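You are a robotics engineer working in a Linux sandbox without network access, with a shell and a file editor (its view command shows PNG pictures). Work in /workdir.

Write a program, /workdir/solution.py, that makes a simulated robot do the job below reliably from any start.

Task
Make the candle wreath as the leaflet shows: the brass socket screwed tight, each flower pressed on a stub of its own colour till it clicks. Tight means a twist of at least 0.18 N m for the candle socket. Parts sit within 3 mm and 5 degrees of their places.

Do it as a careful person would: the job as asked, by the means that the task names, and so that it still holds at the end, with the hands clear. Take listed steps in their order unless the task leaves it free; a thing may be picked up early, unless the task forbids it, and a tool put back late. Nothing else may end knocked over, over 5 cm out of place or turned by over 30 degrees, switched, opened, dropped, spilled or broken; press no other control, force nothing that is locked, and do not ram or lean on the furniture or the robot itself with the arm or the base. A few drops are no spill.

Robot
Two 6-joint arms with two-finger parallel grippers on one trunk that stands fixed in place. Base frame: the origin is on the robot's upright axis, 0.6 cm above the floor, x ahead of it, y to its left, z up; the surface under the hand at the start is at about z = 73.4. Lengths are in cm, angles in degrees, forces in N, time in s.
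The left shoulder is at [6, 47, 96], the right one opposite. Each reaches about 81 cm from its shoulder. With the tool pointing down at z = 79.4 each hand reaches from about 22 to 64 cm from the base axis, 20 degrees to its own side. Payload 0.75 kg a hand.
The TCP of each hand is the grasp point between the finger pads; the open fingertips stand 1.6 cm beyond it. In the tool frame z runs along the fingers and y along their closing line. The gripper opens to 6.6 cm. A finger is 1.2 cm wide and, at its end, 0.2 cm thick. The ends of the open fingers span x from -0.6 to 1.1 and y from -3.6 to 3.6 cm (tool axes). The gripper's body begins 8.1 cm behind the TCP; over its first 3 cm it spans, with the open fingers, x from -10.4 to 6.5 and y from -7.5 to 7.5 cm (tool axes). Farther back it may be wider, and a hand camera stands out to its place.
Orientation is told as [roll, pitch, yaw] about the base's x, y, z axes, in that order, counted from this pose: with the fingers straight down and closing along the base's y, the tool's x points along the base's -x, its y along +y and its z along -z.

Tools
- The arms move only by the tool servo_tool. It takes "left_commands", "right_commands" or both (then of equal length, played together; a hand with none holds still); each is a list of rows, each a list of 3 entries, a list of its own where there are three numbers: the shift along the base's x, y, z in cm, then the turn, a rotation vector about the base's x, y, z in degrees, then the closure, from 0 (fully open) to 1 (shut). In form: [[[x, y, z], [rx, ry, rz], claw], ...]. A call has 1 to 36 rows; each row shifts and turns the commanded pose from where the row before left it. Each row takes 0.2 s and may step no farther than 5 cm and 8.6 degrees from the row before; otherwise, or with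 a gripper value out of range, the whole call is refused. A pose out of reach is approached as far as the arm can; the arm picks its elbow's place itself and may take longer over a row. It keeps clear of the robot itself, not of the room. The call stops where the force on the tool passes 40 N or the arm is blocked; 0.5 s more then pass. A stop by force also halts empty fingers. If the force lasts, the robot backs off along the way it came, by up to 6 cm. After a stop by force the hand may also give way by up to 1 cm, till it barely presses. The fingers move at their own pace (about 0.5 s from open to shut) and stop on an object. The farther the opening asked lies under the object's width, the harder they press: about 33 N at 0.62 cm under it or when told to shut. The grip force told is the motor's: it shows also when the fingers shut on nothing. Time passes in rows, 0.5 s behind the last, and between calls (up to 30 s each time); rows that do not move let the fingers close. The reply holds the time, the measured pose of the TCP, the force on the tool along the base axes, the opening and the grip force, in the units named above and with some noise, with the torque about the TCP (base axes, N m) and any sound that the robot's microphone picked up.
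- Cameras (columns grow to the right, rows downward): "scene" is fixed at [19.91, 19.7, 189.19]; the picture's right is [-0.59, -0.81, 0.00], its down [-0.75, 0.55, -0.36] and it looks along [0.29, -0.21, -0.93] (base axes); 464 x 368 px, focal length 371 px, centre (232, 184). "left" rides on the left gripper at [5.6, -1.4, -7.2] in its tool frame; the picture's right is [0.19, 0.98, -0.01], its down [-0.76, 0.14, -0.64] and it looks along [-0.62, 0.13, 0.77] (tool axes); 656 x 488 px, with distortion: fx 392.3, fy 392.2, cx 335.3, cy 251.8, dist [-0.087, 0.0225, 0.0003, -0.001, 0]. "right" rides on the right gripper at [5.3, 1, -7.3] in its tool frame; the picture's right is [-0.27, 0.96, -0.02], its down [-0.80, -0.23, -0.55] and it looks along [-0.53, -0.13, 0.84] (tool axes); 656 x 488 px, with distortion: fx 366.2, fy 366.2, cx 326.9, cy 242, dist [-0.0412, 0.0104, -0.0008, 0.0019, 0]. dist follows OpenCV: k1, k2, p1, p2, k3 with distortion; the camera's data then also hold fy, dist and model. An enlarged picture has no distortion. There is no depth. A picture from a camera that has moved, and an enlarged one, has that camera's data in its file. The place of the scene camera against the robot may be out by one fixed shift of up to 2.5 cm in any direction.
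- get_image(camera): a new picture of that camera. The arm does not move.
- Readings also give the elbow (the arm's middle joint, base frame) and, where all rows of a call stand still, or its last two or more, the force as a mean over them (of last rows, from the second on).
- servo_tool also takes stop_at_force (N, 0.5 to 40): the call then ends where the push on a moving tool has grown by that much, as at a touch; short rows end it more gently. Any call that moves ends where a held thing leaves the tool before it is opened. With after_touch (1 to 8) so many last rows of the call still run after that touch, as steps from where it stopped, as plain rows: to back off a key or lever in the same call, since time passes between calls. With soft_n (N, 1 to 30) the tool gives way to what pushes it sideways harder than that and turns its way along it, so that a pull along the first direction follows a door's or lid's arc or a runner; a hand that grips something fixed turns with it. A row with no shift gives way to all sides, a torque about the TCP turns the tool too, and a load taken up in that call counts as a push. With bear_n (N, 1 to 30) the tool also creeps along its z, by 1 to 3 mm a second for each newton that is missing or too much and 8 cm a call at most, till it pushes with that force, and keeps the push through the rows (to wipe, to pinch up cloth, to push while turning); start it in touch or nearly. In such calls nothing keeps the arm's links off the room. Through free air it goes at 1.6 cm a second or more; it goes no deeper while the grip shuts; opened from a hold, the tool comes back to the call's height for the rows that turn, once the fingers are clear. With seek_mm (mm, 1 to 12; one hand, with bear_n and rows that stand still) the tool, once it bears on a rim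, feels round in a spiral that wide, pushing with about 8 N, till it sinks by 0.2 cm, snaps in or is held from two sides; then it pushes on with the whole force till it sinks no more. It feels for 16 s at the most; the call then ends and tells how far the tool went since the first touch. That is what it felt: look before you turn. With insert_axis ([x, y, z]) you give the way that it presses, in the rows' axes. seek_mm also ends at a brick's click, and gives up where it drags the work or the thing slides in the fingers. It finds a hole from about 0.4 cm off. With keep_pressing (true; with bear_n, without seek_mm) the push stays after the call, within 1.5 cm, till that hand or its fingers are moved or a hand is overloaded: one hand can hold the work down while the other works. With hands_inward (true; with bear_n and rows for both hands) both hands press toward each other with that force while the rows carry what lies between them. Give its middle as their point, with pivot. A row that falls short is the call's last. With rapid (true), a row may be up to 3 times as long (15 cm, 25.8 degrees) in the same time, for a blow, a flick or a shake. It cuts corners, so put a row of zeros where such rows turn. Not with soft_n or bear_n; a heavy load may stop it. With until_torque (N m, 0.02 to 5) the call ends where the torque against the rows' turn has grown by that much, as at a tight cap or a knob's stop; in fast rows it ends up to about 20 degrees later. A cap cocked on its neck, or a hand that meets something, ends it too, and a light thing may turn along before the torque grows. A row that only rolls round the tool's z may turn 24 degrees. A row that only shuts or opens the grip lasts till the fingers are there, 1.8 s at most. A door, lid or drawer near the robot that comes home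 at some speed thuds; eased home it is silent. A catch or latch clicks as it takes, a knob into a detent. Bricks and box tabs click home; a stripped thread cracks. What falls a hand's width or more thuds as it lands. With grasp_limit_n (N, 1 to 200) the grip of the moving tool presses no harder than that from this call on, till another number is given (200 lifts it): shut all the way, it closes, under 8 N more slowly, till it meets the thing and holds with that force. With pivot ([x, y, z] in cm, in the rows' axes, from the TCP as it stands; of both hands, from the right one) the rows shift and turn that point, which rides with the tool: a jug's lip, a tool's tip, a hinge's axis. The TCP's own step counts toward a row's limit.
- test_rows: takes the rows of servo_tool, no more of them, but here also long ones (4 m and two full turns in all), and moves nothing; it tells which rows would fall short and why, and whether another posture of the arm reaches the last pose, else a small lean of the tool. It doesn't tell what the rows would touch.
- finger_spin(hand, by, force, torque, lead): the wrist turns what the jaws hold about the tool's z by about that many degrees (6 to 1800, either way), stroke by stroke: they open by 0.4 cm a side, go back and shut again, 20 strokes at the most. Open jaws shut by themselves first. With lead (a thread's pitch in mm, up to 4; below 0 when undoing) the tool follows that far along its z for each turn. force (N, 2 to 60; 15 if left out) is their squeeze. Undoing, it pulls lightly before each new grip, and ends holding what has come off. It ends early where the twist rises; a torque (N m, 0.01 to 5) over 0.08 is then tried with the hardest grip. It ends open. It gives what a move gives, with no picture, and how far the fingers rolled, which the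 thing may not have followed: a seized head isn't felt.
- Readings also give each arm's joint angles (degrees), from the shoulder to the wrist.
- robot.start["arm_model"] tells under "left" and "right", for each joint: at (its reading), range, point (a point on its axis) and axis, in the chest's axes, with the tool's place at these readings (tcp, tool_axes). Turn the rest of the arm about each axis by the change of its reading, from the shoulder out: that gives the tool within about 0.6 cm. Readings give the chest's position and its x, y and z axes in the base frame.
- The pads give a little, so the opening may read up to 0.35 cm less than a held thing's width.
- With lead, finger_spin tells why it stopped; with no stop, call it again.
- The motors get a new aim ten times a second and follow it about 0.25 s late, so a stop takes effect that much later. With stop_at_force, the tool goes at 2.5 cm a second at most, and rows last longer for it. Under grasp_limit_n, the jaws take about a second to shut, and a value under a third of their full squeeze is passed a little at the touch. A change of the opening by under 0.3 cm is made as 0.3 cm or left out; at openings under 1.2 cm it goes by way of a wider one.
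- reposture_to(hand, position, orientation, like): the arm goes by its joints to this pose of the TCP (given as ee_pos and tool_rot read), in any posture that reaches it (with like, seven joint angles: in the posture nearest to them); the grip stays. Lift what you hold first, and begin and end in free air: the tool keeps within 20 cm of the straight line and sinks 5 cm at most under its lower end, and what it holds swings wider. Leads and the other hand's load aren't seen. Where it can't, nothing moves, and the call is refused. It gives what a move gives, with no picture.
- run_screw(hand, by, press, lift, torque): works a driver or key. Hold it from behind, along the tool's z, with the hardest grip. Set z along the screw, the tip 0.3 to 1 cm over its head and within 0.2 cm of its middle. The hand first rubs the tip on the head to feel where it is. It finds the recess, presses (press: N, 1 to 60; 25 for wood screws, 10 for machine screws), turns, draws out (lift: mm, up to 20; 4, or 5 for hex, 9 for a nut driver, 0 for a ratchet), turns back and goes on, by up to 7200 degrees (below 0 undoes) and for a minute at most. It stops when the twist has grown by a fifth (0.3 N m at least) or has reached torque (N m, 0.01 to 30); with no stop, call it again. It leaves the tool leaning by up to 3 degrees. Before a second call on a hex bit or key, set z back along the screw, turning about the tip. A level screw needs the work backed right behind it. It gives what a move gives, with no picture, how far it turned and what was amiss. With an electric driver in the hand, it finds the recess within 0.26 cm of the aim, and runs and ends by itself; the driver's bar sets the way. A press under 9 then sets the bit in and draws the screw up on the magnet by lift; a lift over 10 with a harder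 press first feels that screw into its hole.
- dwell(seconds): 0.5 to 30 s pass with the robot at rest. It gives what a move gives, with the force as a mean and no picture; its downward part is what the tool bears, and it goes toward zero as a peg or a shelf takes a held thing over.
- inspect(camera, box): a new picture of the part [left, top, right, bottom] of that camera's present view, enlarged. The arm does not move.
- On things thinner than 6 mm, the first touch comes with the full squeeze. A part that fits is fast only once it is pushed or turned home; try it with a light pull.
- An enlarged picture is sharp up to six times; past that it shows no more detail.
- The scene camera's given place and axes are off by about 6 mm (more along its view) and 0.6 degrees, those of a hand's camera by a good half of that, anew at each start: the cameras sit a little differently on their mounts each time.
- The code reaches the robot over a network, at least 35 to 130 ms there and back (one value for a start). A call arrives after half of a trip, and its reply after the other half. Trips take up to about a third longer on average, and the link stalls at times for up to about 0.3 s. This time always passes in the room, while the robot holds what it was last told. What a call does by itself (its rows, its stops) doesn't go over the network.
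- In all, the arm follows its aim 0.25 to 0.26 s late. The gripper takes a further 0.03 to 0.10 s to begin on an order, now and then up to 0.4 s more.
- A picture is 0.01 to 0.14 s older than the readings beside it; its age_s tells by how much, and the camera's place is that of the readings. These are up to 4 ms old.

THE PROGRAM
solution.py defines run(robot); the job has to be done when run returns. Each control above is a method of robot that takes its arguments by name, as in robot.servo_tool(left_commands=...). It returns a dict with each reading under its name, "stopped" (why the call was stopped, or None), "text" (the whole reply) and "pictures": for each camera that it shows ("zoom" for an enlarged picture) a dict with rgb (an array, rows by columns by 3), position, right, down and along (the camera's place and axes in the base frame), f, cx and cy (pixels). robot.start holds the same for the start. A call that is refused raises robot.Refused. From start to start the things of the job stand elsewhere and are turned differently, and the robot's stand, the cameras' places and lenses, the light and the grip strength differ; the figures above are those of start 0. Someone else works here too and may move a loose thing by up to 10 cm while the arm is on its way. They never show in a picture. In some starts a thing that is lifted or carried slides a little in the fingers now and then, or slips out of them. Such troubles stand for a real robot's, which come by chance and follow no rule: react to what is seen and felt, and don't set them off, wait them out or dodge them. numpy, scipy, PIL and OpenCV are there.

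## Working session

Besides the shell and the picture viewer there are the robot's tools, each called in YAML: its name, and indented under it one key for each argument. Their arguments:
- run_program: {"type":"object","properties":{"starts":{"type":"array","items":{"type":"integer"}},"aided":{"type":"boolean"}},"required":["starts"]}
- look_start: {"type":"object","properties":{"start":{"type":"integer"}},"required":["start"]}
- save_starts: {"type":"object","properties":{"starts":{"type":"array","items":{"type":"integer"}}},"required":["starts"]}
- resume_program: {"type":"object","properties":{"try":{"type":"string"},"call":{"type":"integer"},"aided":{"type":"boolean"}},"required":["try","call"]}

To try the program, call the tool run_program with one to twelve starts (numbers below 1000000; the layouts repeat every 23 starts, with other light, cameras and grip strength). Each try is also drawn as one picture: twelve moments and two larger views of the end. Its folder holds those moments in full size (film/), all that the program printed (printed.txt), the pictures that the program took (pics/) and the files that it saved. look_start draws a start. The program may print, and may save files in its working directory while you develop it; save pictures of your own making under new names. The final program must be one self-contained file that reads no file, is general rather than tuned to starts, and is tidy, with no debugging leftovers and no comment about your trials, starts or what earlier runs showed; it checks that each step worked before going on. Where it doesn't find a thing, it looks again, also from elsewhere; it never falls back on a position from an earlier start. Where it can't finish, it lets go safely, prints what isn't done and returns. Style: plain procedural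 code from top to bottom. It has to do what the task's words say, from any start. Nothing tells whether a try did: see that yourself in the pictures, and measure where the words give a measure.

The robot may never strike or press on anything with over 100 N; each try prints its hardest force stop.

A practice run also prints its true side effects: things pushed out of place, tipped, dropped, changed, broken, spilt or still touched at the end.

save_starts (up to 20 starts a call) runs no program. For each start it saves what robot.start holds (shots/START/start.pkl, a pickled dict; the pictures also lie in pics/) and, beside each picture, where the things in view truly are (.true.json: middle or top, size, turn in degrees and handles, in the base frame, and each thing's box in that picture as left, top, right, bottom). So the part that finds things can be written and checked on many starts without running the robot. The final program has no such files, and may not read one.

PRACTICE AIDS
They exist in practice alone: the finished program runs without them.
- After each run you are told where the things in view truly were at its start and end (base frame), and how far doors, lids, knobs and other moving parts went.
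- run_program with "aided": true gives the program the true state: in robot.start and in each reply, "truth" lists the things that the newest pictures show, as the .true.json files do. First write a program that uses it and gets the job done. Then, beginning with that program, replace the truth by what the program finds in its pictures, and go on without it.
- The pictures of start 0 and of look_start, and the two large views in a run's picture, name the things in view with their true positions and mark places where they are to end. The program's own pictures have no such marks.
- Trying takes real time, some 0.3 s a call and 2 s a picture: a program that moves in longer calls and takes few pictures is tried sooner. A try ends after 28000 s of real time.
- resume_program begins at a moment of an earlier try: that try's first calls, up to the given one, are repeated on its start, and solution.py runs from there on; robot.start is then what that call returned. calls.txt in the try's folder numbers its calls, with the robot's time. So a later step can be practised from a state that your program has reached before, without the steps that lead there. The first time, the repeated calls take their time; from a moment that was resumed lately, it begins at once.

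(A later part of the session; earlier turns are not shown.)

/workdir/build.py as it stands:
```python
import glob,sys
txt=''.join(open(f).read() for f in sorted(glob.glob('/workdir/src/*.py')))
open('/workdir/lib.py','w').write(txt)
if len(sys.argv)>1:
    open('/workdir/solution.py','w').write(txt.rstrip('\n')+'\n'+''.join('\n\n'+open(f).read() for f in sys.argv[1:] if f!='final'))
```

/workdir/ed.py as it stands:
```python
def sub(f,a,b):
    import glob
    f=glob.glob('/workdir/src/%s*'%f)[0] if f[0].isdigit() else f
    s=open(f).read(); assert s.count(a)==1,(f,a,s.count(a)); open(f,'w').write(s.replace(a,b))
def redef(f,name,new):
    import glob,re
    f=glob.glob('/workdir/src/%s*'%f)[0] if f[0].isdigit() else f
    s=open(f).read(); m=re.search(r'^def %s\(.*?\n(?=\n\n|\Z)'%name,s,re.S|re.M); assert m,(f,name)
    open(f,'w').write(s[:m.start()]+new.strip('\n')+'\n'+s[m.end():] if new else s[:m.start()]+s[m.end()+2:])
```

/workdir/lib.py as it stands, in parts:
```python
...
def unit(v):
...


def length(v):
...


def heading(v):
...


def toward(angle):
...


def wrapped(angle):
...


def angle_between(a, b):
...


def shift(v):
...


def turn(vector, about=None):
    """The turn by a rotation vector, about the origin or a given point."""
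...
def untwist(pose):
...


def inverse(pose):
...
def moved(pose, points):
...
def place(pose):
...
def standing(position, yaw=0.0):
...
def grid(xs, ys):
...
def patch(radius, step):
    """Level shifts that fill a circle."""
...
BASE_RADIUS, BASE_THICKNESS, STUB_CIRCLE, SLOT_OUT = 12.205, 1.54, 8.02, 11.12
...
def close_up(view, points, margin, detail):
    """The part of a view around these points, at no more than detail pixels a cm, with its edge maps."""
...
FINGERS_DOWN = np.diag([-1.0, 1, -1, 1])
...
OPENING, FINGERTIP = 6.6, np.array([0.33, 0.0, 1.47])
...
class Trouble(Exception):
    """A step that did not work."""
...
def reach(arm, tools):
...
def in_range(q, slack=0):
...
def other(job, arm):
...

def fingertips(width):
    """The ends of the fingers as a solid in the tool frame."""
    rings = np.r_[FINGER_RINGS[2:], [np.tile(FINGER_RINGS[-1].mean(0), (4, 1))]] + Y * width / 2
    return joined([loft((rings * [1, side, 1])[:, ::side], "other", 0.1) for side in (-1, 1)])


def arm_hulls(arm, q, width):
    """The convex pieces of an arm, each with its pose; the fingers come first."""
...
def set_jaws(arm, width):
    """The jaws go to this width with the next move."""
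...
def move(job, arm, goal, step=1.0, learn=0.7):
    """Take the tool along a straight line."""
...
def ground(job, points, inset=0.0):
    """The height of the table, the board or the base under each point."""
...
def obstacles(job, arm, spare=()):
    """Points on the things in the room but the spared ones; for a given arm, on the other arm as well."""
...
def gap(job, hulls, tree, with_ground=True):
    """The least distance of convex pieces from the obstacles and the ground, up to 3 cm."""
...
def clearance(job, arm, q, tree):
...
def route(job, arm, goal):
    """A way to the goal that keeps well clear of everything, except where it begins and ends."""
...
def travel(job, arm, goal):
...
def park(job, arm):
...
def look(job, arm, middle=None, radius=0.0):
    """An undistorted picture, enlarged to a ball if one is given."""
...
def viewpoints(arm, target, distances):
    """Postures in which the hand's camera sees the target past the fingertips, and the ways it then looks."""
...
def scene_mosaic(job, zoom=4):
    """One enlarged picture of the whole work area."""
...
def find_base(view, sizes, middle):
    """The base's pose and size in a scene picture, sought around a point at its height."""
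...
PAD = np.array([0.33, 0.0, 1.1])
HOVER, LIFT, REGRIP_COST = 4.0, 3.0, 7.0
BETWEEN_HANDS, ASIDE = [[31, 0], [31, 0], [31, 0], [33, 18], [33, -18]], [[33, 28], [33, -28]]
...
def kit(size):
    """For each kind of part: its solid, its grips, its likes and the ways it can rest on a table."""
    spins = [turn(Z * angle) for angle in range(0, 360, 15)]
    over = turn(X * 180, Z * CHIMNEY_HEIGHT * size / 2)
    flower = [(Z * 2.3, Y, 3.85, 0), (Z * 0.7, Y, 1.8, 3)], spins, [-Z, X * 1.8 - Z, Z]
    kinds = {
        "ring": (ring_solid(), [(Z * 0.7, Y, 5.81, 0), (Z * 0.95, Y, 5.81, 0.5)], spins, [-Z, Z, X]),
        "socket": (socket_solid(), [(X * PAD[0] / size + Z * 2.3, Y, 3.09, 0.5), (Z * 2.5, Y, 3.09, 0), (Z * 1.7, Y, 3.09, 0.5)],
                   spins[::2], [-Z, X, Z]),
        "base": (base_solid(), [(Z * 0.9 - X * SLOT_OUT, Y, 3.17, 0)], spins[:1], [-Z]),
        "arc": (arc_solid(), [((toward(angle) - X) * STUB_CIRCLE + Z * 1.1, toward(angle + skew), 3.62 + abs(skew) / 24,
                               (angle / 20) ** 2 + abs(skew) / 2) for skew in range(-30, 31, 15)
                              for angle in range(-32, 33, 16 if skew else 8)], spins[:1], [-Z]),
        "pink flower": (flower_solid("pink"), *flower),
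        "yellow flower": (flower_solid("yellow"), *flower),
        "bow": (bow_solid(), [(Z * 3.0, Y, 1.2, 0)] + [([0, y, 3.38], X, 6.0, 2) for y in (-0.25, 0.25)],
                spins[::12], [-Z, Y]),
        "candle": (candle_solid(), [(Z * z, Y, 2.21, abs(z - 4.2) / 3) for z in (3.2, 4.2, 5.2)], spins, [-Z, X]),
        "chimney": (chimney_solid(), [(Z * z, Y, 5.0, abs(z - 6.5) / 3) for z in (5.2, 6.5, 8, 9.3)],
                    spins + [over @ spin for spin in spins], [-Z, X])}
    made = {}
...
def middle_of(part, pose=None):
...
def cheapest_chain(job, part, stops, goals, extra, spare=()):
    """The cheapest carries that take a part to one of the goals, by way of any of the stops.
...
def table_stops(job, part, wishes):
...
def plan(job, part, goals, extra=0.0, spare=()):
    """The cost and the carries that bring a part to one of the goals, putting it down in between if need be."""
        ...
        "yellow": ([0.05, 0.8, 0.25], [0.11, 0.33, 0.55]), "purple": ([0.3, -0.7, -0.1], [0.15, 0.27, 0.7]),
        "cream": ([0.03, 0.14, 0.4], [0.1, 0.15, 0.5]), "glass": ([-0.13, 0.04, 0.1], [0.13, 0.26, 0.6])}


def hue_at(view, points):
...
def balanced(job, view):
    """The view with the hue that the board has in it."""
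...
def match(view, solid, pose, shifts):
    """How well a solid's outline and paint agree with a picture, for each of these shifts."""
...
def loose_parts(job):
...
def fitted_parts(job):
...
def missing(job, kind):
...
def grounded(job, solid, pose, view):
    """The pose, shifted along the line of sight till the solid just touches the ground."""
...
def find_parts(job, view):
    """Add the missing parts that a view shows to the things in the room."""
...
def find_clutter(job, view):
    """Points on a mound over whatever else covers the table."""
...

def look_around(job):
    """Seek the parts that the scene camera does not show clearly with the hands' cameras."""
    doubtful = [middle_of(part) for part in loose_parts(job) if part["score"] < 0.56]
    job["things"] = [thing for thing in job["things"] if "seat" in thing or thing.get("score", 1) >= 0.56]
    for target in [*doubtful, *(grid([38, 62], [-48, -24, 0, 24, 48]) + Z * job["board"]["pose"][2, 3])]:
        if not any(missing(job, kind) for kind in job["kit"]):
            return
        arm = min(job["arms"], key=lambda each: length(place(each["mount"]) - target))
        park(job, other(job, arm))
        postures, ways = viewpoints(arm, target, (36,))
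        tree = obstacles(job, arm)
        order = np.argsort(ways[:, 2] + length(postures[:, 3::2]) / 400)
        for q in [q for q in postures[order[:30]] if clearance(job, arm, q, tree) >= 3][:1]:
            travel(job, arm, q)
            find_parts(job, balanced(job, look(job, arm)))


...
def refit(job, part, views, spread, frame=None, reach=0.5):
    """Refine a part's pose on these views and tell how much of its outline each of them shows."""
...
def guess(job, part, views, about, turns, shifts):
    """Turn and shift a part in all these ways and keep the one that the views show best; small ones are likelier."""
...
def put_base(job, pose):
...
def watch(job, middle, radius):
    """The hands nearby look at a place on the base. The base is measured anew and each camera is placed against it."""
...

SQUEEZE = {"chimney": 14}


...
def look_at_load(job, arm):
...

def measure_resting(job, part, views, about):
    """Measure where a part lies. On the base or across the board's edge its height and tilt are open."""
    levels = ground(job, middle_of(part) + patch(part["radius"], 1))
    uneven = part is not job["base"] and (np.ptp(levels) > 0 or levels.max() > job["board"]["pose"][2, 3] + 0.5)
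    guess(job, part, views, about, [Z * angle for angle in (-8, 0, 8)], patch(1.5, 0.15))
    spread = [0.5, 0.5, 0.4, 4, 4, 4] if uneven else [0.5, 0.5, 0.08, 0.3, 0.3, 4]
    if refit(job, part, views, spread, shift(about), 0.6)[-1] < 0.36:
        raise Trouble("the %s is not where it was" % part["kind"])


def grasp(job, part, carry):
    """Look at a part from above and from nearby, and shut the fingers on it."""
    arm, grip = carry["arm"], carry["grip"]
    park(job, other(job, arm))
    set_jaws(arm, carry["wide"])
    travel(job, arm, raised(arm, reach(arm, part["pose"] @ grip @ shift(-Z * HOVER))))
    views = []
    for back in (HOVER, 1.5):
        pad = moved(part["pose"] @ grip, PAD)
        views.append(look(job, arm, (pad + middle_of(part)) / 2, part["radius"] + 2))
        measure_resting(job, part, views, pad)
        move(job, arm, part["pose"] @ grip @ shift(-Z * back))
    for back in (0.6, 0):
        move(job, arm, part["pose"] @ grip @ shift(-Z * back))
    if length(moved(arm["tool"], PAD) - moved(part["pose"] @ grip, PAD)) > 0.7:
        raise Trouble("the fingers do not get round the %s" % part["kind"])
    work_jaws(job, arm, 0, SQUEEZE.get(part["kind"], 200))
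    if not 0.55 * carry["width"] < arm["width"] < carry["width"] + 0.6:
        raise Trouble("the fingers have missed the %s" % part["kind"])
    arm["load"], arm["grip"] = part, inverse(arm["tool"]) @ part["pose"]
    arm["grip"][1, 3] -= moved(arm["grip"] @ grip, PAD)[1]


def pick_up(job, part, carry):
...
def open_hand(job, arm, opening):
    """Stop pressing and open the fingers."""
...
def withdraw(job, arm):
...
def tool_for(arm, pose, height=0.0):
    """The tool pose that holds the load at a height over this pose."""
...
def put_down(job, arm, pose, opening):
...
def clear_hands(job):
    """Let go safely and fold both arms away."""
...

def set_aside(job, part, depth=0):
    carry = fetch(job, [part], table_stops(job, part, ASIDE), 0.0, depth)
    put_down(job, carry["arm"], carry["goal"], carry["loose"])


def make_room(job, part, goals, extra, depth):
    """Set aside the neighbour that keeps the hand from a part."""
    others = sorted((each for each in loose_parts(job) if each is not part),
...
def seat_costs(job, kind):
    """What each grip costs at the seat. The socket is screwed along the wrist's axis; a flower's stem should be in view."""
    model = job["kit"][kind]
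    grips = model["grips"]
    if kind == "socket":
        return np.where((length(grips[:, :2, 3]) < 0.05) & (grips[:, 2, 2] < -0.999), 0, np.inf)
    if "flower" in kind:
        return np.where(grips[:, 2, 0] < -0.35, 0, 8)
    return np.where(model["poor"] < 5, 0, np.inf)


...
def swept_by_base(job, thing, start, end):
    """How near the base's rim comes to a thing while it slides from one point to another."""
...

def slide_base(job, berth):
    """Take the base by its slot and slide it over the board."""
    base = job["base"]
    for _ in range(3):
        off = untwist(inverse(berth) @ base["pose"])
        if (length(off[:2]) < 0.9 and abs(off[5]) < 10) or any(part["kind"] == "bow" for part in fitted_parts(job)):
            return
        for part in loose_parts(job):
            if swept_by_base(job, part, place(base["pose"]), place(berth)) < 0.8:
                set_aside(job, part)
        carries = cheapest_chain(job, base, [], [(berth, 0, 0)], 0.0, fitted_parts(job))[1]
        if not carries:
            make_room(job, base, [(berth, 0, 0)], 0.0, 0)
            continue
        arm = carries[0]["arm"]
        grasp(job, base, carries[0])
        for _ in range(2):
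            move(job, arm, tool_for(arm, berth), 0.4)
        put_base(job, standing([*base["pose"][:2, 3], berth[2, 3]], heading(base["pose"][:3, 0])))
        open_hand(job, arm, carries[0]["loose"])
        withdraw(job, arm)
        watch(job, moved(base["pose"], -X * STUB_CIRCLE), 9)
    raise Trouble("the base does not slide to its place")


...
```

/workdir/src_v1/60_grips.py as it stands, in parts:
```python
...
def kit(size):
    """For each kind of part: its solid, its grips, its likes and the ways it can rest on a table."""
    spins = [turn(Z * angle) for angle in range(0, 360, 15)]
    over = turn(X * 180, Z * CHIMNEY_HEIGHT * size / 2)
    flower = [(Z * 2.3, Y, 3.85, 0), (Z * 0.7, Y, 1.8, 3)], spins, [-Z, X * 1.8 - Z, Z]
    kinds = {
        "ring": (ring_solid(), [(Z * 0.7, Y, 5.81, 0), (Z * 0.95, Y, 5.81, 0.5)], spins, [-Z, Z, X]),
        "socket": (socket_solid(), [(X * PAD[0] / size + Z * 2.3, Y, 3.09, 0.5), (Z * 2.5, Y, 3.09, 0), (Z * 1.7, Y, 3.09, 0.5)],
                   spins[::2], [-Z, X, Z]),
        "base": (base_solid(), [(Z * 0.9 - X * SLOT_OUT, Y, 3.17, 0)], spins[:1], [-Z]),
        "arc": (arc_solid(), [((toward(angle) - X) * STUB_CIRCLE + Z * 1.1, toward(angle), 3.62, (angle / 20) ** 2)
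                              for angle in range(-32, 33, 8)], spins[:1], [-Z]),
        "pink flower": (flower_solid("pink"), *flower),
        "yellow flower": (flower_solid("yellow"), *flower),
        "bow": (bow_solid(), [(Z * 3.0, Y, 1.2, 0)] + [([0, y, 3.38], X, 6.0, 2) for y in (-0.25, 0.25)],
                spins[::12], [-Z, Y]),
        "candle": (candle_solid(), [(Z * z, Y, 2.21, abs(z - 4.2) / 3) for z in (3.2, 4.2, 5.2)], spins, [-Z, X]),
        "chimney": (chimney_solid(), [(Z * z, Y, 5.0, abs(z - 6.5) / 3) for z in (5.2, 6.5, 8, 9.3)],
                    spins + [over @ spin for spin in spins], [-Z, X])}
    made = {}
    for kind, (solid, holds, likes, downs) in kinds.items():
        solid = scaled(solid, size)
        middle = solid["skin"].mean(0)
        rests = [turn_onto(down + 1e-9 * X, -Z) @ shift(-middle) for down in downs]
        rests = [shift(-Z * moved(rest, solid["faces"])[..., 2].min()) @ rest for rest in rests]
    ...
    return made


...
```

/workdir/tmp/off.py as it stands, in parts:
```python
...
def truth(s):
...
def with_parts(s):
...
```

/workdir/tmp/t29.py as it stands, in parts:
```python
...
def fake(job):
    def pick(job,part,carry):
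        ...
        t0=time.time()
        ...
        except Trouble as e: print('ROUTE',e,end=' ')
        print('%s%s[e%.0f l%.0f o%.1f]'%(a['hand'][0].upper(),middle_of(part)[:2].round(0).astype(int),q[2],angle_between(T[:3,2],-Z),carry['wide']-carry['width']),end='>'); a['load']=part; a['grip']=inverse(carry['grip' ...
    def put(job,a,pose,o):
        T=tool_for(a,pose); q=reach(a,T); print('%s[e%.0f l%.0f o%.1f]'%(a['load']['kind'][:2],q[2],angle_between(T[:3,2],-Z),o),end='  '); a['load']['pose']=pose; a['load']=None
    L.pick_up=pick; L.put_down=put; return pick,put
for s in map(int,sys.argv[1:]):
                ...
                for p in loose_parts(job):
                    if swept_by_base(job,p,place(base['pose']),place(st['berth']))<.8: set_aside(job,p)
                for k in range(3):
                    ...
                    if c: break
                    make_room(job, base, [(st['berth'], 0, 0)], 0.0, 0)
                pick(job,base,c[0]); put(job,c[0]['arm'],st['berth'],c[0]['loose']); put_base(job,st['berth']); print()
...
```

View /workdir/tmp/a.png

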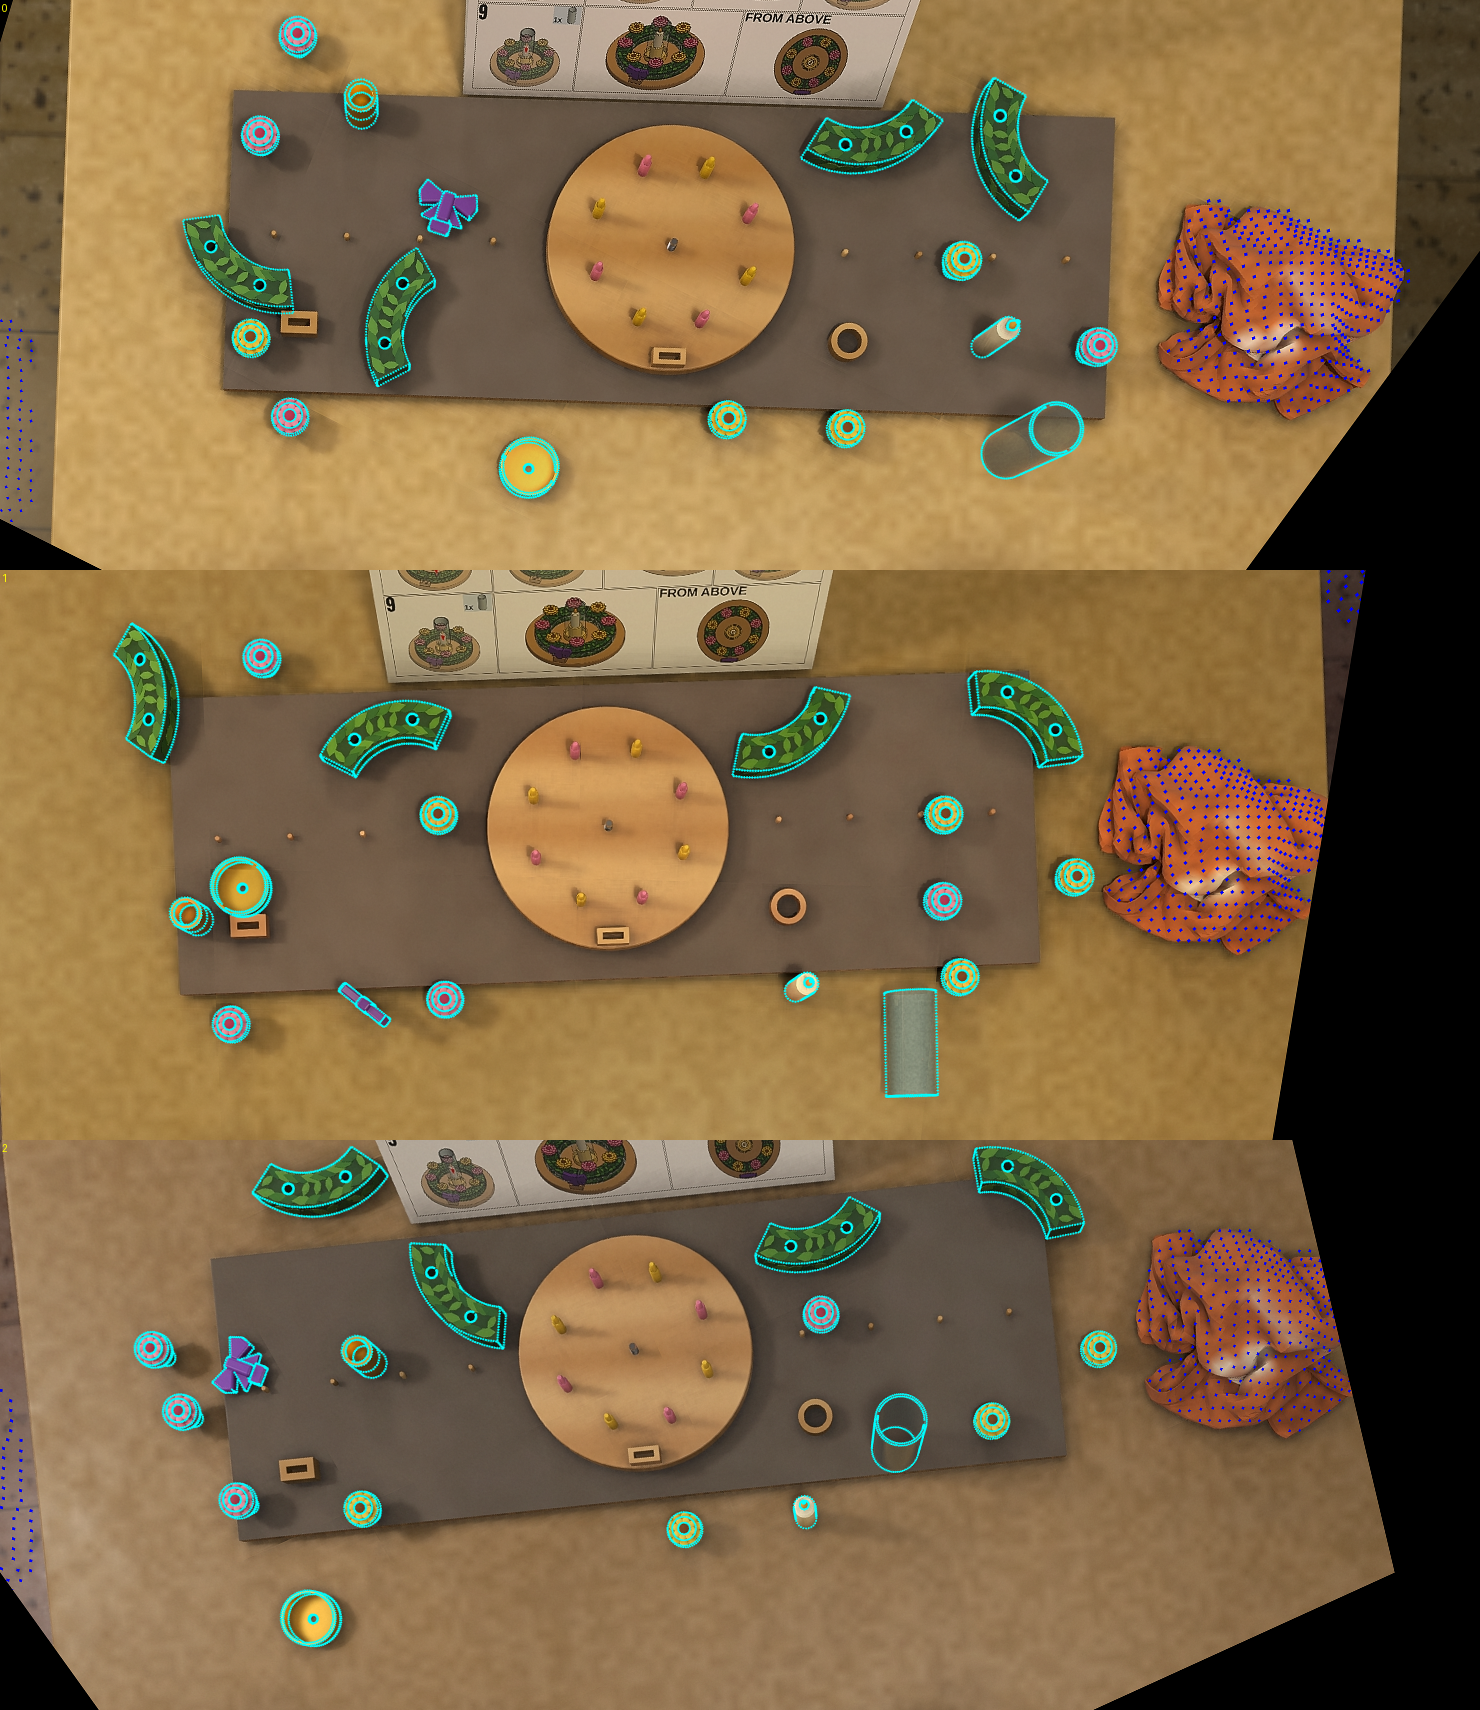

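```bash
cd /workdir && python3 - <<'E'
from ed import *
sub('60','''[((toward(angle) - X) * STUB_CIRCLE + Z * 1.1, toward(angle + skew), 3.62 + abs(skew) / 24,
                               (angle / 20) ** 2 + abs(skew) / 2) for skew in range(-30, 31, 15)
                              for angle in range(-32, 33, 16 if skew else 8)], spins[:1], [-Z]),''',
'''[((toward(angle) - X) * STUB_CIRCLE + Z * 1.1, toward(angle), 3.62, (angle / 20) ** 2)
                              for angle in range(-32, 33, 8)], spins[:1], [-Z]),''')
sub('60','spins, [-Z, X * 1.8 - Z, Z]','spins, [-Z, X * 1.8 - Z, X, Z]')
sub('80','''    model = job["kit"][kind]
    grips = model["grips"]
''','''    grips = job["kit"][kind]["grips"]
''')
sub('80','''    return np.where(model["poor"] < 5, 0, np.inf)
''','''    return 0.0
''')
redef('62','survey','''
def survey(job, mosaic, unsettled=None):
    """Find the base, the loose parts that are no longer where they were, and what else is in the way."""
    base = job["base"]
    job["mosaic"] = mosaic = balanced(job, mosaic)
    if refit(job, base, [mosaic], [0.5, 0.5, 0, 0, 0, 3], reach=0.8)[0] < 0.65:
        base["pose"] = find_base(mosaic, [job["size"]], place(base["pose"]))[0]
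    put_base(job, base["pose"])
    for part in loose_parts(job):
        near = close_up(mosaic, moved(part["pose"], part["solid"]["skin"]), 1, 10)
        part["score"] = 0 if part is unsettled else match(near, part["solid"], part["pose"], patch(0.3, 0.06)).max()
    forget_doubtful(job)
    find_parts(job, mosaic)
    look_around(job, forget_doubtful(job))
    job["clutter"] = find_clutter(job, mosaic)
''')
redef('62','look_around','''
def forget_doubtful(job):
    """Strike the loose parts that are not seen clearly from the things in the room, and tell their places."""
    places = [middle_of(part) for part in loose_parts(job) if part["score"] < CLEARLY_SEEN]
    job["things"] = [thing for thing in job["things"] if "seat" in thing or thing.get("score", 1) >= CLEARLY_SEEN]
    return places


def look_around(job, places):
    """Seek the missing parts with the hands' cameras, first at these places and then all over the table."""
    for target in [*places, *(grid([38, 62], [-48, -24, 0, 24, 48]) + Z * job["board"]["pose"][2, 3])]:
        if not any(missing(job, kind) for kind in job["kit"]):
            return
        arm = nearest_arm(job, target)
        park(job, other(job, arm))
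        postures, ways = viewpoints(arm, target, (36,))
        tree = obstacles(job, arm)
        order = np.argsort(ways[:, 2] + length(postures[:, 3::2]) / 400)
        for q in [q for q in postures[order[:30]] if clearance(job, arm, q, tree) >= 3][:1]:
            travel(job, arm, q)
            find_parts(job, balanced(job, look(job, arm)))
''')
sub('62','''[0.13, 0.26, 0.6])}
''','''[0.13, 0.26, 0.6])}
CLEARLY_SEEN = 0.54
''')
sub('40','''def fingertips(width):''','''def nearest_arm(job, point):
    return min(job["arms"], key=lambda arm: length(place(arm["mount"]) - point))


def fingertips(width):''')
redef('70','fetch','''
def find_again(job, part):
    """Look the table over for a part that has rolled, tipped or turned."""
    clear_hands(job)
    survey(job, scene_mosaic(job), part)
    found = [each for each in loose_parts(job) if each["kind"] == part["kind"]]
    if not found:
        raise Trouble("the %s is not in sight" % part["kind"])
    return min(found, key=lambda each: length(middle_of(each) - middle_of(part)))


def fetch(job, parts, goals, extra=0.0, depth=0):
    """Pick up one of these parts with a grip that takes it to a goal, moving others out of the way if need be."""
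    for _ in range(9):
        (_, carries), part = min(((plan(job, part, goals, extra), part) for part in parts), key=lambda each: each[0][0])
        if carries:
            if pick_up(job, part, carries[0]):
                if len(carries) == 1:
                    return carries[0]
                put_down(job, carries[0]["arm"], carries[0]["goal"], carries[0]["loose"])
                if abs(part["pose"][2, 2]) < 0.9:
                    part = find_again(job, part)
        elif not make_room(job, part, goals, extra, depth):
            draw_nearer(job, part, depth)
            part = find_again(job, part)
        parts = [part]
    raise Trouble("the %s cannot be brought into a fit grip" % part["kind"])
''')
redef('70','set_aside','''
def set_aside(job, part, depth=0):
    if depth > 2:
        raise Trouble("the %s is hemmed in" % part["kind"])
    carry = fetch(job, [part], table_stops(job, part, ASIDE), 0.0, depth + 1)
    put_down(job, carry["arm"], carry["goal"], carry["loose"])
''')
redef('70','make_room','''
def room_left(job, hulls, part):
    return gap(job, hulls, cKDTree(moved(part["pose"], part["solid"]["skin"])), False)


def make_room(job, part, goals, extra, depth):
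    """Set aside the neighbour that keeps the hand from a part. Tells whether there is one."""
    others = [each for each in loose_parts(job) if each is not part]
    carries = plan(job, part, goals, extra, others)[1] if others else []
    if carries:
        arm, tool = carries[0]["arm"], part["pose"] @ carries[0]["grip"]
        hulls = [each for back in (0, HOVER) for each in arm_hulls(arm, reach(arm, tool @ shift(-Z * back)), carries[0]["wide"])]
        set_aside(job, min(others, key=lambda each: room_left(job, hulls, each)), depth)
    return bool(carries)


def draw_nearer(job, part, depth):
    """Set the shut fingertips on a part that no grip reaches, on an arc into a hole, and drag it toward the shoulder."""
    arm = nearest_arm(job, middle_of(part))
    way = unit((middle_of(part) - place(arm["mount"])) * [1, 1, 0])
    for each in loose_parts(job):
        if each is not part and room_left(job, [(part["hull"], shift(-way * far) @ part["pose"]) for far in (2, DRAG)], each) < 1:
            set_aside(job, each, depth)
    spots = [moved(inverse(part["pose"]), [*middle_of(part)[:2], moved(part["pose"], part["solid"]["skin"])[:, 2].max()])]
    if part["kind"] == "arc":
        spots = [((toward(angle) - X) * STUB_CIRCLE + Z * 1.9) * job["size"] for angle in (-22.5, 22.5)]
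    spot = min(spots, key=lambda each: moved(part["pose"], each) @ way)
    hands = [turn(Z * heading(way)) @ turn(-Y * lean) @ FINGERS_DOWN @ shift(-FINGERTIP - X * 0.4) for lean in range(20, 54, 3)]
    hands = [hand for hand in hands if in_range(reach(arm, shift(moved(part["pose"], spot)) @ hand))]
    if not hands:
        raise Trouble("the %s is out of reach" % part["kind"])
    park(job, other(job, arm))
    travel(job, arm, reach(arm, shift(moved(part["pose"], spot) + Z * 5) @ hands[0]))
    measure_resting(job, part, [look(job, arm, middle_of(part), part["radius"] + 2)], middle_of(part))
    set_jaws(arm, 0)
    for offset in (Z * 1.2, Z * 0.5, -Z * 0.7, -Z * 0.7 - way * DRAG, Z * 5 - way * DRAG):
        move(job, arm, shift(moved(part["pose"], spot) + offset) @ hands[0], 0.4, 0.7 * (offset[2] > 0))
''')
sub('70','SQUEEZE = {"chimney": 14}\n','SQUEEZE, DRAG = {"chimney": 14}, 5.0\n')
sub('70','''    """Look at a part from above and from nearby, and shut the fingers on it."""
    arm, grip = carry["arm"], carry["grip"]
''','''    """Look at a part from above and from nearby, and shut the fingers on it unless it lies too far off the plan."""
    arm, grip, planned = carry["arm"], carry["grip"], part["pose"] @ carry["grip"]
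''')
sub('70','''        measure_resting(job, part, views, pad)
''','''        measure_resting(job, part, views, pad)
        off = untwist(inverse(planned) @ part["pose"] @ grip)
        if length(off[:3]) > 0.9 or length(off[3:]) > 7:
            return False
''')
sub('70','''    arm["grip"][1, 3] -= moved(arm["grip"] @ grip, PAD)[1]
''','''    arm["grip"][1, 3] -= moved(arm["grip"] @ grip, PAD)[1]
    return True
''')
sub('70','''    grasp(job, part, carry)
    part.pop("seat", None)
    move(job, arm, shift(Z * part.pop("lift", LIFT)) @ arm["tool"])
    look_at_load(job, arm)
''','''    if not grasp(job, part, carry):
        return False
    part.pop("seat", None)
    move(job, arm, shift(Z * part.pop("lift", LIFT)) @ arm["tool"])
    look_at_load(job, arm)
    return True
''')
sub('80','''        grasp(job, part, carry)
''','''        if not grasp(job, part, carry):
            raise Trouble("the %s has shifted" % kind)
''')
redef('70','measure_resting','''
def measure_resting(job, part, views, about):
    """Measure where a part lies. On the base, by a peg or across the board's edge its height and tilt are open."""
    skin = moved(part["pose"], part["solid"]["skin"])
    levels = np.array([ground(job, skin, inset) for inset in (-0.6, 0.6)])
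    fittings = cKDTree(moved(job["board"]["pose"], job["board"]["solid"]["skin"]))
    uneven = np.ptp(levels) > 0 or levels.max() > job["board"]["pose"][2, 3] + 0.5 or fittings.query(skin)[0].min() < 0.6
    guess(job, part, views, about, [Z * angle for angle in (-8, 0, 8)], patch(1.5, 0.15))
    spread = [0.5, 0.5, 0.4, 4, 4, 4] if uneven and part is not job["base"] else [0.5, 0.5, 0.08, 0.3, 0.3, 4]
    if refit(job, part, views, spread, shift(about), 0.6)[-1] < 0.36:
        raise Trouble("the %s is not where it was" % part["kind"])
''')
redef('90','slide_base','''
def slide_base(job, berth):
    """Take the base by its slot and slide it over the board, once its way is clear."""
    base = job["base"]
    for _ in range(10):
        off = untwist(inverse(berth) @ base["pose"])
        if (length(off[:2]) < 0.9 and abs(off[5]) < 10) or any(part["kind"] == "bow" for part in fitted_parts(job)):
            return
        in_the_way = [part for part in loose_parts(job) if swept_by_base(job, part, place(base["pose"]), place(berth)) < 0.8]
        carries = cheapest_chain(job, base, [], [(berth, 0, 0)], 0.0, fitted_parts(job))[1]
        if in_the_way:
            set_aside(job, in_the_way[0])
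        elif not carries:
            make_room(job, base, [(berth, 0, 0)], 0.0, 0)
        elif grasp(job, base, carries[0]):
            arm = carries[0]["arm"]
            for _ in range(2):
                move(job, arm, tool_for(arm, berth), 0.4)
            put_base(job, standing([*base["pose"][:2, 3], berth[2, 3]], heading(base["pose"][:3, 0])))
            open_hand(job, arm, carries[0]["loose"])
            withdraw(job, arm)
            watch(job, moved(base["pose"], -X * STUB_CIRCLE), 9)
    raise Trouble("the base does not slide to its place")
''')
sub('tmp/t29.py',"a['grip']=inverse(carry['grip'])","a['grip']=inverse(carry['grip']); return True")
sub('tmp/t29.py',"    L.pick_up=pick;","""    def mv(job,a,T,step=1,learn=.7):
        st.append(moved(T,FINGERTIP+X*.4)); a['T']=T
    def again(job,p):
        if st:
            h=st[2]; d=(st[3]-st[2])/10; print('DRAG[l%.0f]'%angle_between(nearest_arm(job,h)['T'][:3,2],-Z),end=' '); st.clear()
            for i in range(7):
                r=(h-middle_of(p))*[1,1,0]; p['pose']=shift(d)@turn(np.degrees(np.cross(r,d))/(r@r+16),h)@p['pose']; h=h+d
        elif 'flower' in p['kind'] and abs(p['pose'][2,2])<.1: p['pose']=grounded(job,p['solid'],turn(unit(np.cross(p['pose'][:3,2],Z))*29,middle_of(p))@p['pose'],job['mosaic'])
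        return p
    st=[]; L.move=mv; L.find_again=again; L.travel=lambda job,a,q:L.route(job,a,q); L.measure_resting=L.look=lambda *a:0
    L.pick_up=pick;""")
E
python3 build.py; export OMP_NUM_THREADS=1 OPENBLAS_NUM_THREADS=1;  (timeout 500 python3 tmp/t29.py 0 1 2 3 4 5 > tmp/o1 2>&1 &  timeout 500 python3 tmp/t29.py 6 7 8 9 10 11 > tmp/o2 2>&1; wait); cat tmp/o1 tmp/o2 | grep -E "==|TROUBLE|ROUTE|DRAG|Error|File|[0-9][0-9]s$|>.*>.*>|bow|chimne"
```

```text
== layout 0 size 0.96 [55.136  0.509 76.3  ] [array([-10. ,   7.9]), array([-6.7,  5.7])] far 55.0
   arc    DRAG[l29] R[ 72 -42][e45 l37 o2.0]>ar[e57 l37 o2.0]  0s
   bow    L[48 31][e98 l15 o2.0]>bo[e52 l15 o1.3]  0s
   chimne R[ 50 -28][e86 l38 o1.8]>ch[e57 l38 o1.8]  0s
== layout 1 size 0.99 [61.705  7.94  76.3  ] [array([-11. ,   7.1]), array([-6.2,  7. ])] far 55.0
   arc    DRAG[l32] L[74 42][e40 l38 o2.0]>ar[e76 l38 o2.0]  1s
   arc    DRAG[l38] R[ 66 -12][e41 l30 o2.0]>ar[e46 l30 o5.6]  L[31 -5][e52 l8 o2.0]>ar[e62 l7 o2.0]  1s
   bow    L[59 52][e71 l0 o0.6]>bo[e49 l0 o6.6]  L[31 -5][e75 l38 o0.6]>bo[e93 l52 o0.6]  2s
   chimne R[ 46 -33][e101 l0 o1.6]>ch[e108 l0 o6.6]  L[ 33 -18][e45 l38 o1.6]>ch[e58 l37 o1.6]  1s
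== layout 2 size 0.99 [ 52.87  -10.749  76.3  ] [array([-2. , -4.2]), array([-2. , -4.2])] far 55.1
   arc    L[64 23][e47 l15 o2.0]>pi[e125 l15 o5.8]  DRAG[l38] DRAG[l26] DRAG[l20] DRAG[l20] L[62 23][e35 l11 o0.7]>ar[e88 l0 o5.6]  R[26  7][e50 l8 o2.0]>ar[e88 l8 o2.0]  4s
   bow    L[53 31][e51 l30 o0.7]>bo[e44 l60 o0.7]  0s
   chimne R[ 37 -42][e134 l15 o1.7]>ch[e63 l15 o1.7]  0s
== layout 3 size 1.00 [56.777  3.229 76.3  ] [array([-6.6,  6.6]), array([-6.6,  6.6])] far 57.7
   arc    DRAG[l26] R[ 66 -18][e49 l37 o2.0]>ar[e39 l37 o2.0]  0s
   bow    L[61 26][e48 l7 o0.6]>bo[e52 l8 o6.6]  R[31 -5][e63 l38 o0.6]>bo[e55 l52 o0.6]  1s
   chimne R[ 37 -31][e80 l45 o1.6]>ch[e50 l45 o1.6]  0s
== layout 4 size 0.96 [ 52.929 -11.416  76.3  ] [array([-2.9, -2.7]), array([-2.9, -2.7])] far 55.0
   arc    DRAG[l26] L[60 10][e47 l30 o2.0]>ar[e43 l30 o5.5]  R[ 27 -19][e113 l8 o2.0]>ar[e87 l8 o2.0]  1s
   bow    L[61 35][e54 l0 o2.0]>bo[e75 l0 o3.2]  R[26  0][e75 l0 o2.0]>bo[e75 l0 o2.0]  1s
   chimne R[ 44 -46][e120 l15 o1.8]>ch[e64 l15 o1.8]  0s
== layout 5 size 0.95 [55.155  6.189 76.3  ] [array([-6.4,  6. ]), array([-6.4,  6. ])] far 55.1
   bow    L[74 38][e46 l38 o2.0]>bo[e82 l38 o3.1]  L[29 19][e117 l0 o2.0]>bo[e53 l0 o2.0]  1s
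   chimne R[ 41 -26][e57 l45 o1.9]>ch[e44 l45 o1.9]  0s
== layout 6 size 0.97 [53.778 -1.415 76.3  ] [array([-10.1,   8.6]), array([-6.9,  6.3])] far 54.8
   arc    DRAG[l20] L[66 43][e36 l31 o2.0]>ar[e72 l30 o2.0]  0s
   bow    L[57 40][e82 l38 o0.8]>bo[e70 l52 o0.8]  0s
   chimne R[ 42 -41][e111 l30 o1.7]>ch[e57 l30 o1.7]  0s
== layout 7 size 0.92 [52.682 -9.056 76.3  ] [array([-2.8, -3.9]), array([-2.8, -3.9])] far 55.5
   bow    L[67 32][e47 l15 o2.0]>bo[e86 l15 o3.1]  R[31  0][e67 l0 o2.0]>bo[e72 l0 o2.0]  1s
   chimne R[ 48 -41][e112 l15 o2.0]>ch[e59 l15 o2.0]  0s
== layout 8 size 1.00 [55.466  4.866 76.3  ] [array([-6.8,  6.4]), array([-6.8,  6.4])] far 55.7
   bow    L[75 37][e37 l30 o0.6]>bo[e78 l30 o0.6]  0s
   chimne R[ 50 -19][e51 l45 o1.6]>ch[e51 l45 o1.6]  0s
== layout 9 size 0.98 [53.252 -9.97  76.3  ] [array([-4.9, -2.2]), array([-4.9, -2.2])] far 54.8
   bow    L[57 38][e71 l0 o2.0]>bo[e75 l0 o3.2]  R[26  0][e75 l0 o2.0]>bo[e71 l0 o2.0]  0s
   chimne R[ 58 -52][e89 l15 o1.7]>ch[e60 l15 o1.7]  0s
== layout 10 size 0.98 [55.918  9.276 76.3  ] [array([-6.9,  3.7]), array([-6.9,  3.7])] far 54.8
   arc    DRAG[l32] DRAG[l23] R[ 60 -11][e46 l30 o2.0]>ar[e57 l30 o5.5]  L[27 -6][e55 l0 o2.0]>ar[e60 l0 o2.0]  1s
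   bow    L[38 33][e118 l7 o2.0]>bo[e51 l8 o2.0]  0s
   chimne R[ 35 -21][e78 l37 o1.7]>ch[e40 l53 o1.7]  0s
== layout 11 size 0.94 [60.408  6.288 76.3  ] [array([-10.5,   7.8]), array([-7. ,  5.3])] far 54.9
   arc    DRAG[l38] DRAG[l26] L[59 46][e63 l8 o0.9]>bo[e116 l7 o6.6]  DRAG[l20] DRAG[l20] DRAG[l20] DRAG[l20] L[46 45][e102 l8 o2.0]>pi[e133 l8 o5.6]  DRAG[l20] DRAG[l20] DRAG[l20] TROUBLE the arc cannot be brought into a fit grip 12s
   arc    TROUBLE the arc is out of reach 5s
   bow    L[33 28][e89 l38 o0.9]>bo[e75 l52 o0.9]  0s
   chimne R[ 51 -19][e67 l0 o1.9]>ch[e108 l0 o6.6]  L[ 33 -18][e45 l38 o1.9]>ch[e57 l38 o1.9]  1s
```

```bash
cd /workdir && cat > tmp/t33.py <<'E'
from off import *
for s in range(12):
    job,m=with_parts(s); o=[]
    for p in loose_parts(job):
        a=nearest_arm(job,middle_of(p)); d=middle_of(p)-place(a['mount'])
        if length(d[:2])>68: o.append('%s %.1f/%.0f %s'%(p['kind'][:4],length(d[:2]),wrapped(heading(p['pose'][:3,0])-heading(d)),middle_of(p)[:2].round(0)))
    print(s,o)
    print('   truth',['%s %.1f'%(t['name'][:6],min(np.hypot(t['centre'][0]-6,t['centre'][1]-y) for y in (47,-47))) for t in truth(s)['things'] if min(np.hypot(t['centre'][0]-6,t['centre'][1]-y) for y in (47,-47))>68 and t['size'][2]<12])
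a=job['arms'][1]
for lean in (30,38,44,50,56,62):
    hand=turn(-Y * lean) @ FINGERS_DOWN @ shift(-FINGERTIP - X * 0.4)
    for z in (76.6,75.6):
      for sl in (0,1.5):
        f=max(f for f in np.arange(60,82,.1) if in_range(reach(a,shift([6+f,-47,z])@hand),sl)); print(lean,z,sl,f.round(1),reach(a,shift([6+f,-47,z])@hand).round(0),end=' | ')
    print()
print(job['robot'].start['arm_model']['right'])
E
python3 tmp/t33.py
```

```text
0 ['arc 69.0/170 [ 75. -41.]']
   truth []
1 ['arc 70.7/-162 [76. 41.]', 'arc 71.7/14 [ 68. -11.]', 'arc 71.3/61 [73. 23.]']
   truth ['leafy  71.9', 'leafy  72.5', 'leafy  72.2']
2 ['arc 72.8/156 [74. 20.]']
   truth ['leafy  73.0']
3 ['arc 68.5/166 [ 68. -17.]', 'pink 72.2/6 [78. 40.]']
   truth ['leafy  68.0', 'pink s 71.6']
4 ['pink 69.6/25 [70. 19.]']
   truth ['pink s 69.6']
5 ['arc 68.0/-47 [ 63. -10.]', 'bow 69.1/152 [74. 38.]']
   truth ['purple 68.6']
6 []
   truth []
7 ['arc 69.3/23 [ 75. -39.]']
   truth ['leafy  70.9']
8 ['bow 69.5/98 [75. 37.]']
   truth ['purple 70.5']
9 ['arc 70.2/30 [64.  7.]', 'pink 69.9/20 [71. 22.]']
   truth ['leafy  71.0', 'pink s 70.6']
10 ['arc 70.2/-180 [65. -9.]']
   truth ['leafy  69.7']
11 ['arc 72.1/-161 [77. 38.]', 'arc 74.5/170 [ 72. -12.]', 'arc 72.1/-46 [ 77. -33.]']
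   truth ['leafy  69.1', 'leafy  72.5', 'leafy  69.7']
30 76.6 0 69.6 [ 0. 68. 33.  0. 49.  0.] | 30 76.6 1.5 69.9 [ 0. 70. 30.  0. 50.  0.] | 30 75.6 0 69.4 [ 0. 68. 35.  0. 47.  0.] | 30 75.6 1.5 69.7 [ 0. 70. 32.  0. 48.  0.] | 
38 76.6 0 71.7 [ 0. 68. 37.  0. 37.  0.] | 38 76.6 1.5 72.1 [ 0. 70. 33.  0. 39.  0.] | 38 75.6 0 71.5 [ 0. 68. 38.  0. 36.  0.] | 38 75.6 1.5 71.8 [ 0. 70. 36.  0. 37.  0.] | 
44 76.6 0 73.1 [ 0. 68. 39.  0. 29.  0.] | 44 76.6 1.5 73.5 [ 0. 70. 36.  0. 30.  0.] | 44 75.6 0 72.8 [ 0. 68. 41.  0. 27.  0.] | 44 75.6 1.5 73.2 [ 0. 70. 38.  0. 28.  0.] | 
50 76.6 0 74.1 [ 0. 68. 43.  0. 19.  0.] | 50 76.6 1.5 74.6 [ 0. 70. 39.  0. 21.  0.] | 50 75.6 0 73.7 [ 0. 68. 45.  0. 17.  0.] | 50 75.6 1.5 74.2 [ 0. 70. 41.  0. 19.  0.] | Traceback (most recent call last):
  File "/workdir/tmp/t33.py", line 14, in <module>
    f=max(f for f in np.arange(60,82,.1) if in_range(reach(a,shift([6+f,-47,z])@hand),sl)); print(lean,z,sl,f.round(1),reach(a,shift([6+f,-47,z])@hand).round(0),end=' | ')
ValueError: max() iterable argument is empty
```

```bash
cd /workdir && df -h . | tail -1; du -sh runs; ls -la runs/022_start4 runs/022_start4/pics | head -40; free -m; nproc; cat exp/e17.py | head -20
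```

```text
/dev/vda        252G  2.6G   79G   4% /
1.1G	runs
runs/022_start4:
total 15920
drwxr-xr-x  4 agent agent     4096 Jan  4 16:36 .
drwxr-xr-x 39 agent agent     4096 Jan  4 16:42 ..
-rw-r--r--  1 agent agent 14082026 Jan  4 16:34 c.pkl
-rw-r--r--  1 agent agent     4751 Jan  1  1970 calls.txt
drwxr-xr-x  2 agent agent     4096 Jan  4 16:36 film
-rw-r--r--  1 agent agent  1220942 Jan  1  1970 film.png
-rw-r--r--  1 agent agent   893422 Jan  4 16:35 log.pkl
drwxr-xr-x  2 agent agent     4096 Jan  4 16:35 pics
-rw-r--r--  1 agent agent     7428 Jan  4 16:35 printed.txt
-rw-r--r--  1 agent agent    64743 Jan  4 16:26 solution.py

runs/022_start4/pics:
total 3780
drwxr-xr-x 2 agent agent   4096 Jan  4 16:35 .
drwxr-xr-x 4 agent agent   4096 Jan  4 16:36 ..
-rw-r--r-- 1 agent agent    195 Jan  1  1970 158_zoom.json
-rw-r--r-- 1 agent agent 386164 Jan  1  1970 158_zoom.png
-rw-r--r-- 1 agent agent    196 Jan  1  1970 160_zoom.json
-rw-r--r-- 1 agent agent 388584 Jan  1  1970 160_zoom.png
-rw-r--r-- 1 agent agent    200 Jan  1  1970 161_zoom.json
-rw-r--r-- 1 agent agent 367168 Jan  1  1970 161_zoom.png
-rw-r--r-- 1 agent agent    199 Jan  1  1970 176_zoom.json
-rw-r--r-- 1 agent agent 384252 Jan  1  1970 176_zoom.png
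-rw-r--r-- 1 agent agent    198 Jan  1  1970 186_zoom.json
-rw-r--r-- 1 agent agent 387942 Jan  1  1970 186_zoom.png
-rw-r--r-- 1 agent agent    199 Jan  1  1970 197_zoom.json
-rw-r--r-- 1 agent agent 381869 Jan  1  1970 197_zoom.png
-rw-r--r-- 1 agent agent    200 Jan  1  1970 211_zoom.json
-rw-r--r-- 1 agent agent 377140 Jan  1  1970 211_zoom.png
-rw-r--r-- 1 agent agent    199 Jan  1  1970 225_zoom.json
-rw-r--r-- 1 agent agent 383996 Jan  1  1970 225_zoom.png
-rw-r--r-- 1 agent agent    199 Jan  1  1970 238_zoom.json
-rw-r--r-- 1 agent agent 375976 Jan  1  1970 238_zoom.png
-rw-r--r-- 1 agent agent    199 Jan  1  1970 262_zoom.json
-rw-r--r-- 1 agent agent 370465 Jan  1  1970 262_zoom.png
               total        used        free      shared  buff/cache   available
Mem:            3984         341        3520          13         343        3643
Swap:              0           0           0
2
def do(job,parts,seat,lift,entry,forces,allowed=True):
    s=job['base']['pose']@seat; p=min(parts,key=lambda p:plan(job,p,s,lift,allowed)[0])
    for _ in range(3):
        ch=plan(job,p,s,lift,allowed)[1]; c=ch[0]; arm=c['arm']; print(p['kind'],arm['hand'],len(ch),angle_between(c['take'][:3,2],-Z)); goal=pick_up(job,p,c)
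        if len(ch)>1: put_down(job,arm,goal,c['loose']); continue
        seat=inverse(job['base']['pose'])@goal; travel(job,arm,reach(arm,tool_for(arm,goal,lift))); enter(job,arm,seat,entry)
        goal=job['base']['pose']@seat; lower(job,arm,goal,height_over(p,goal),0,.4)
        for F in forces:
            push(job,arm,tool_for(arm,goal,height_over(p,goal)),place(p['pose']),F)
            if F in (8,16): measure_load(job,arm,watch(job,place(p['pose'])))
        measure_load(job,arm,watch(job,place(p['pose'])))
        move(job,arm,tool_for(arm,goal,height_over(p,goal)),learn=0); let_go(job,arm,c['loose']); refit(job,p,watch(job,place(p['pose'])),[.3]*3+[3]*3)
        print('RESULT',untwist(inverse(job['base']['pose']@seat)@p['pose'])); p['seat']=inverse(job['base']['pose'])@p['pose']; return
def run(robot):
    job=pickle.load(open('/workdir/runs/015_start4/a.pkl','rb'))[0]; job['robot']=Counted(robot,58); job['heard']=''; take_readings(job,robot.start); k=job['size']
    job['kit']=kit(k)
    for p in job['parts']: p.update(job['kit'][p['kind']],pose=p['pose'])
    of=lambda kd:[p for p in job['parts'] if kd in p['kind'] and 'seat' not in p]
    try:
        lean=job['kit']['pink flower']['grips'][:,2,2]
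```

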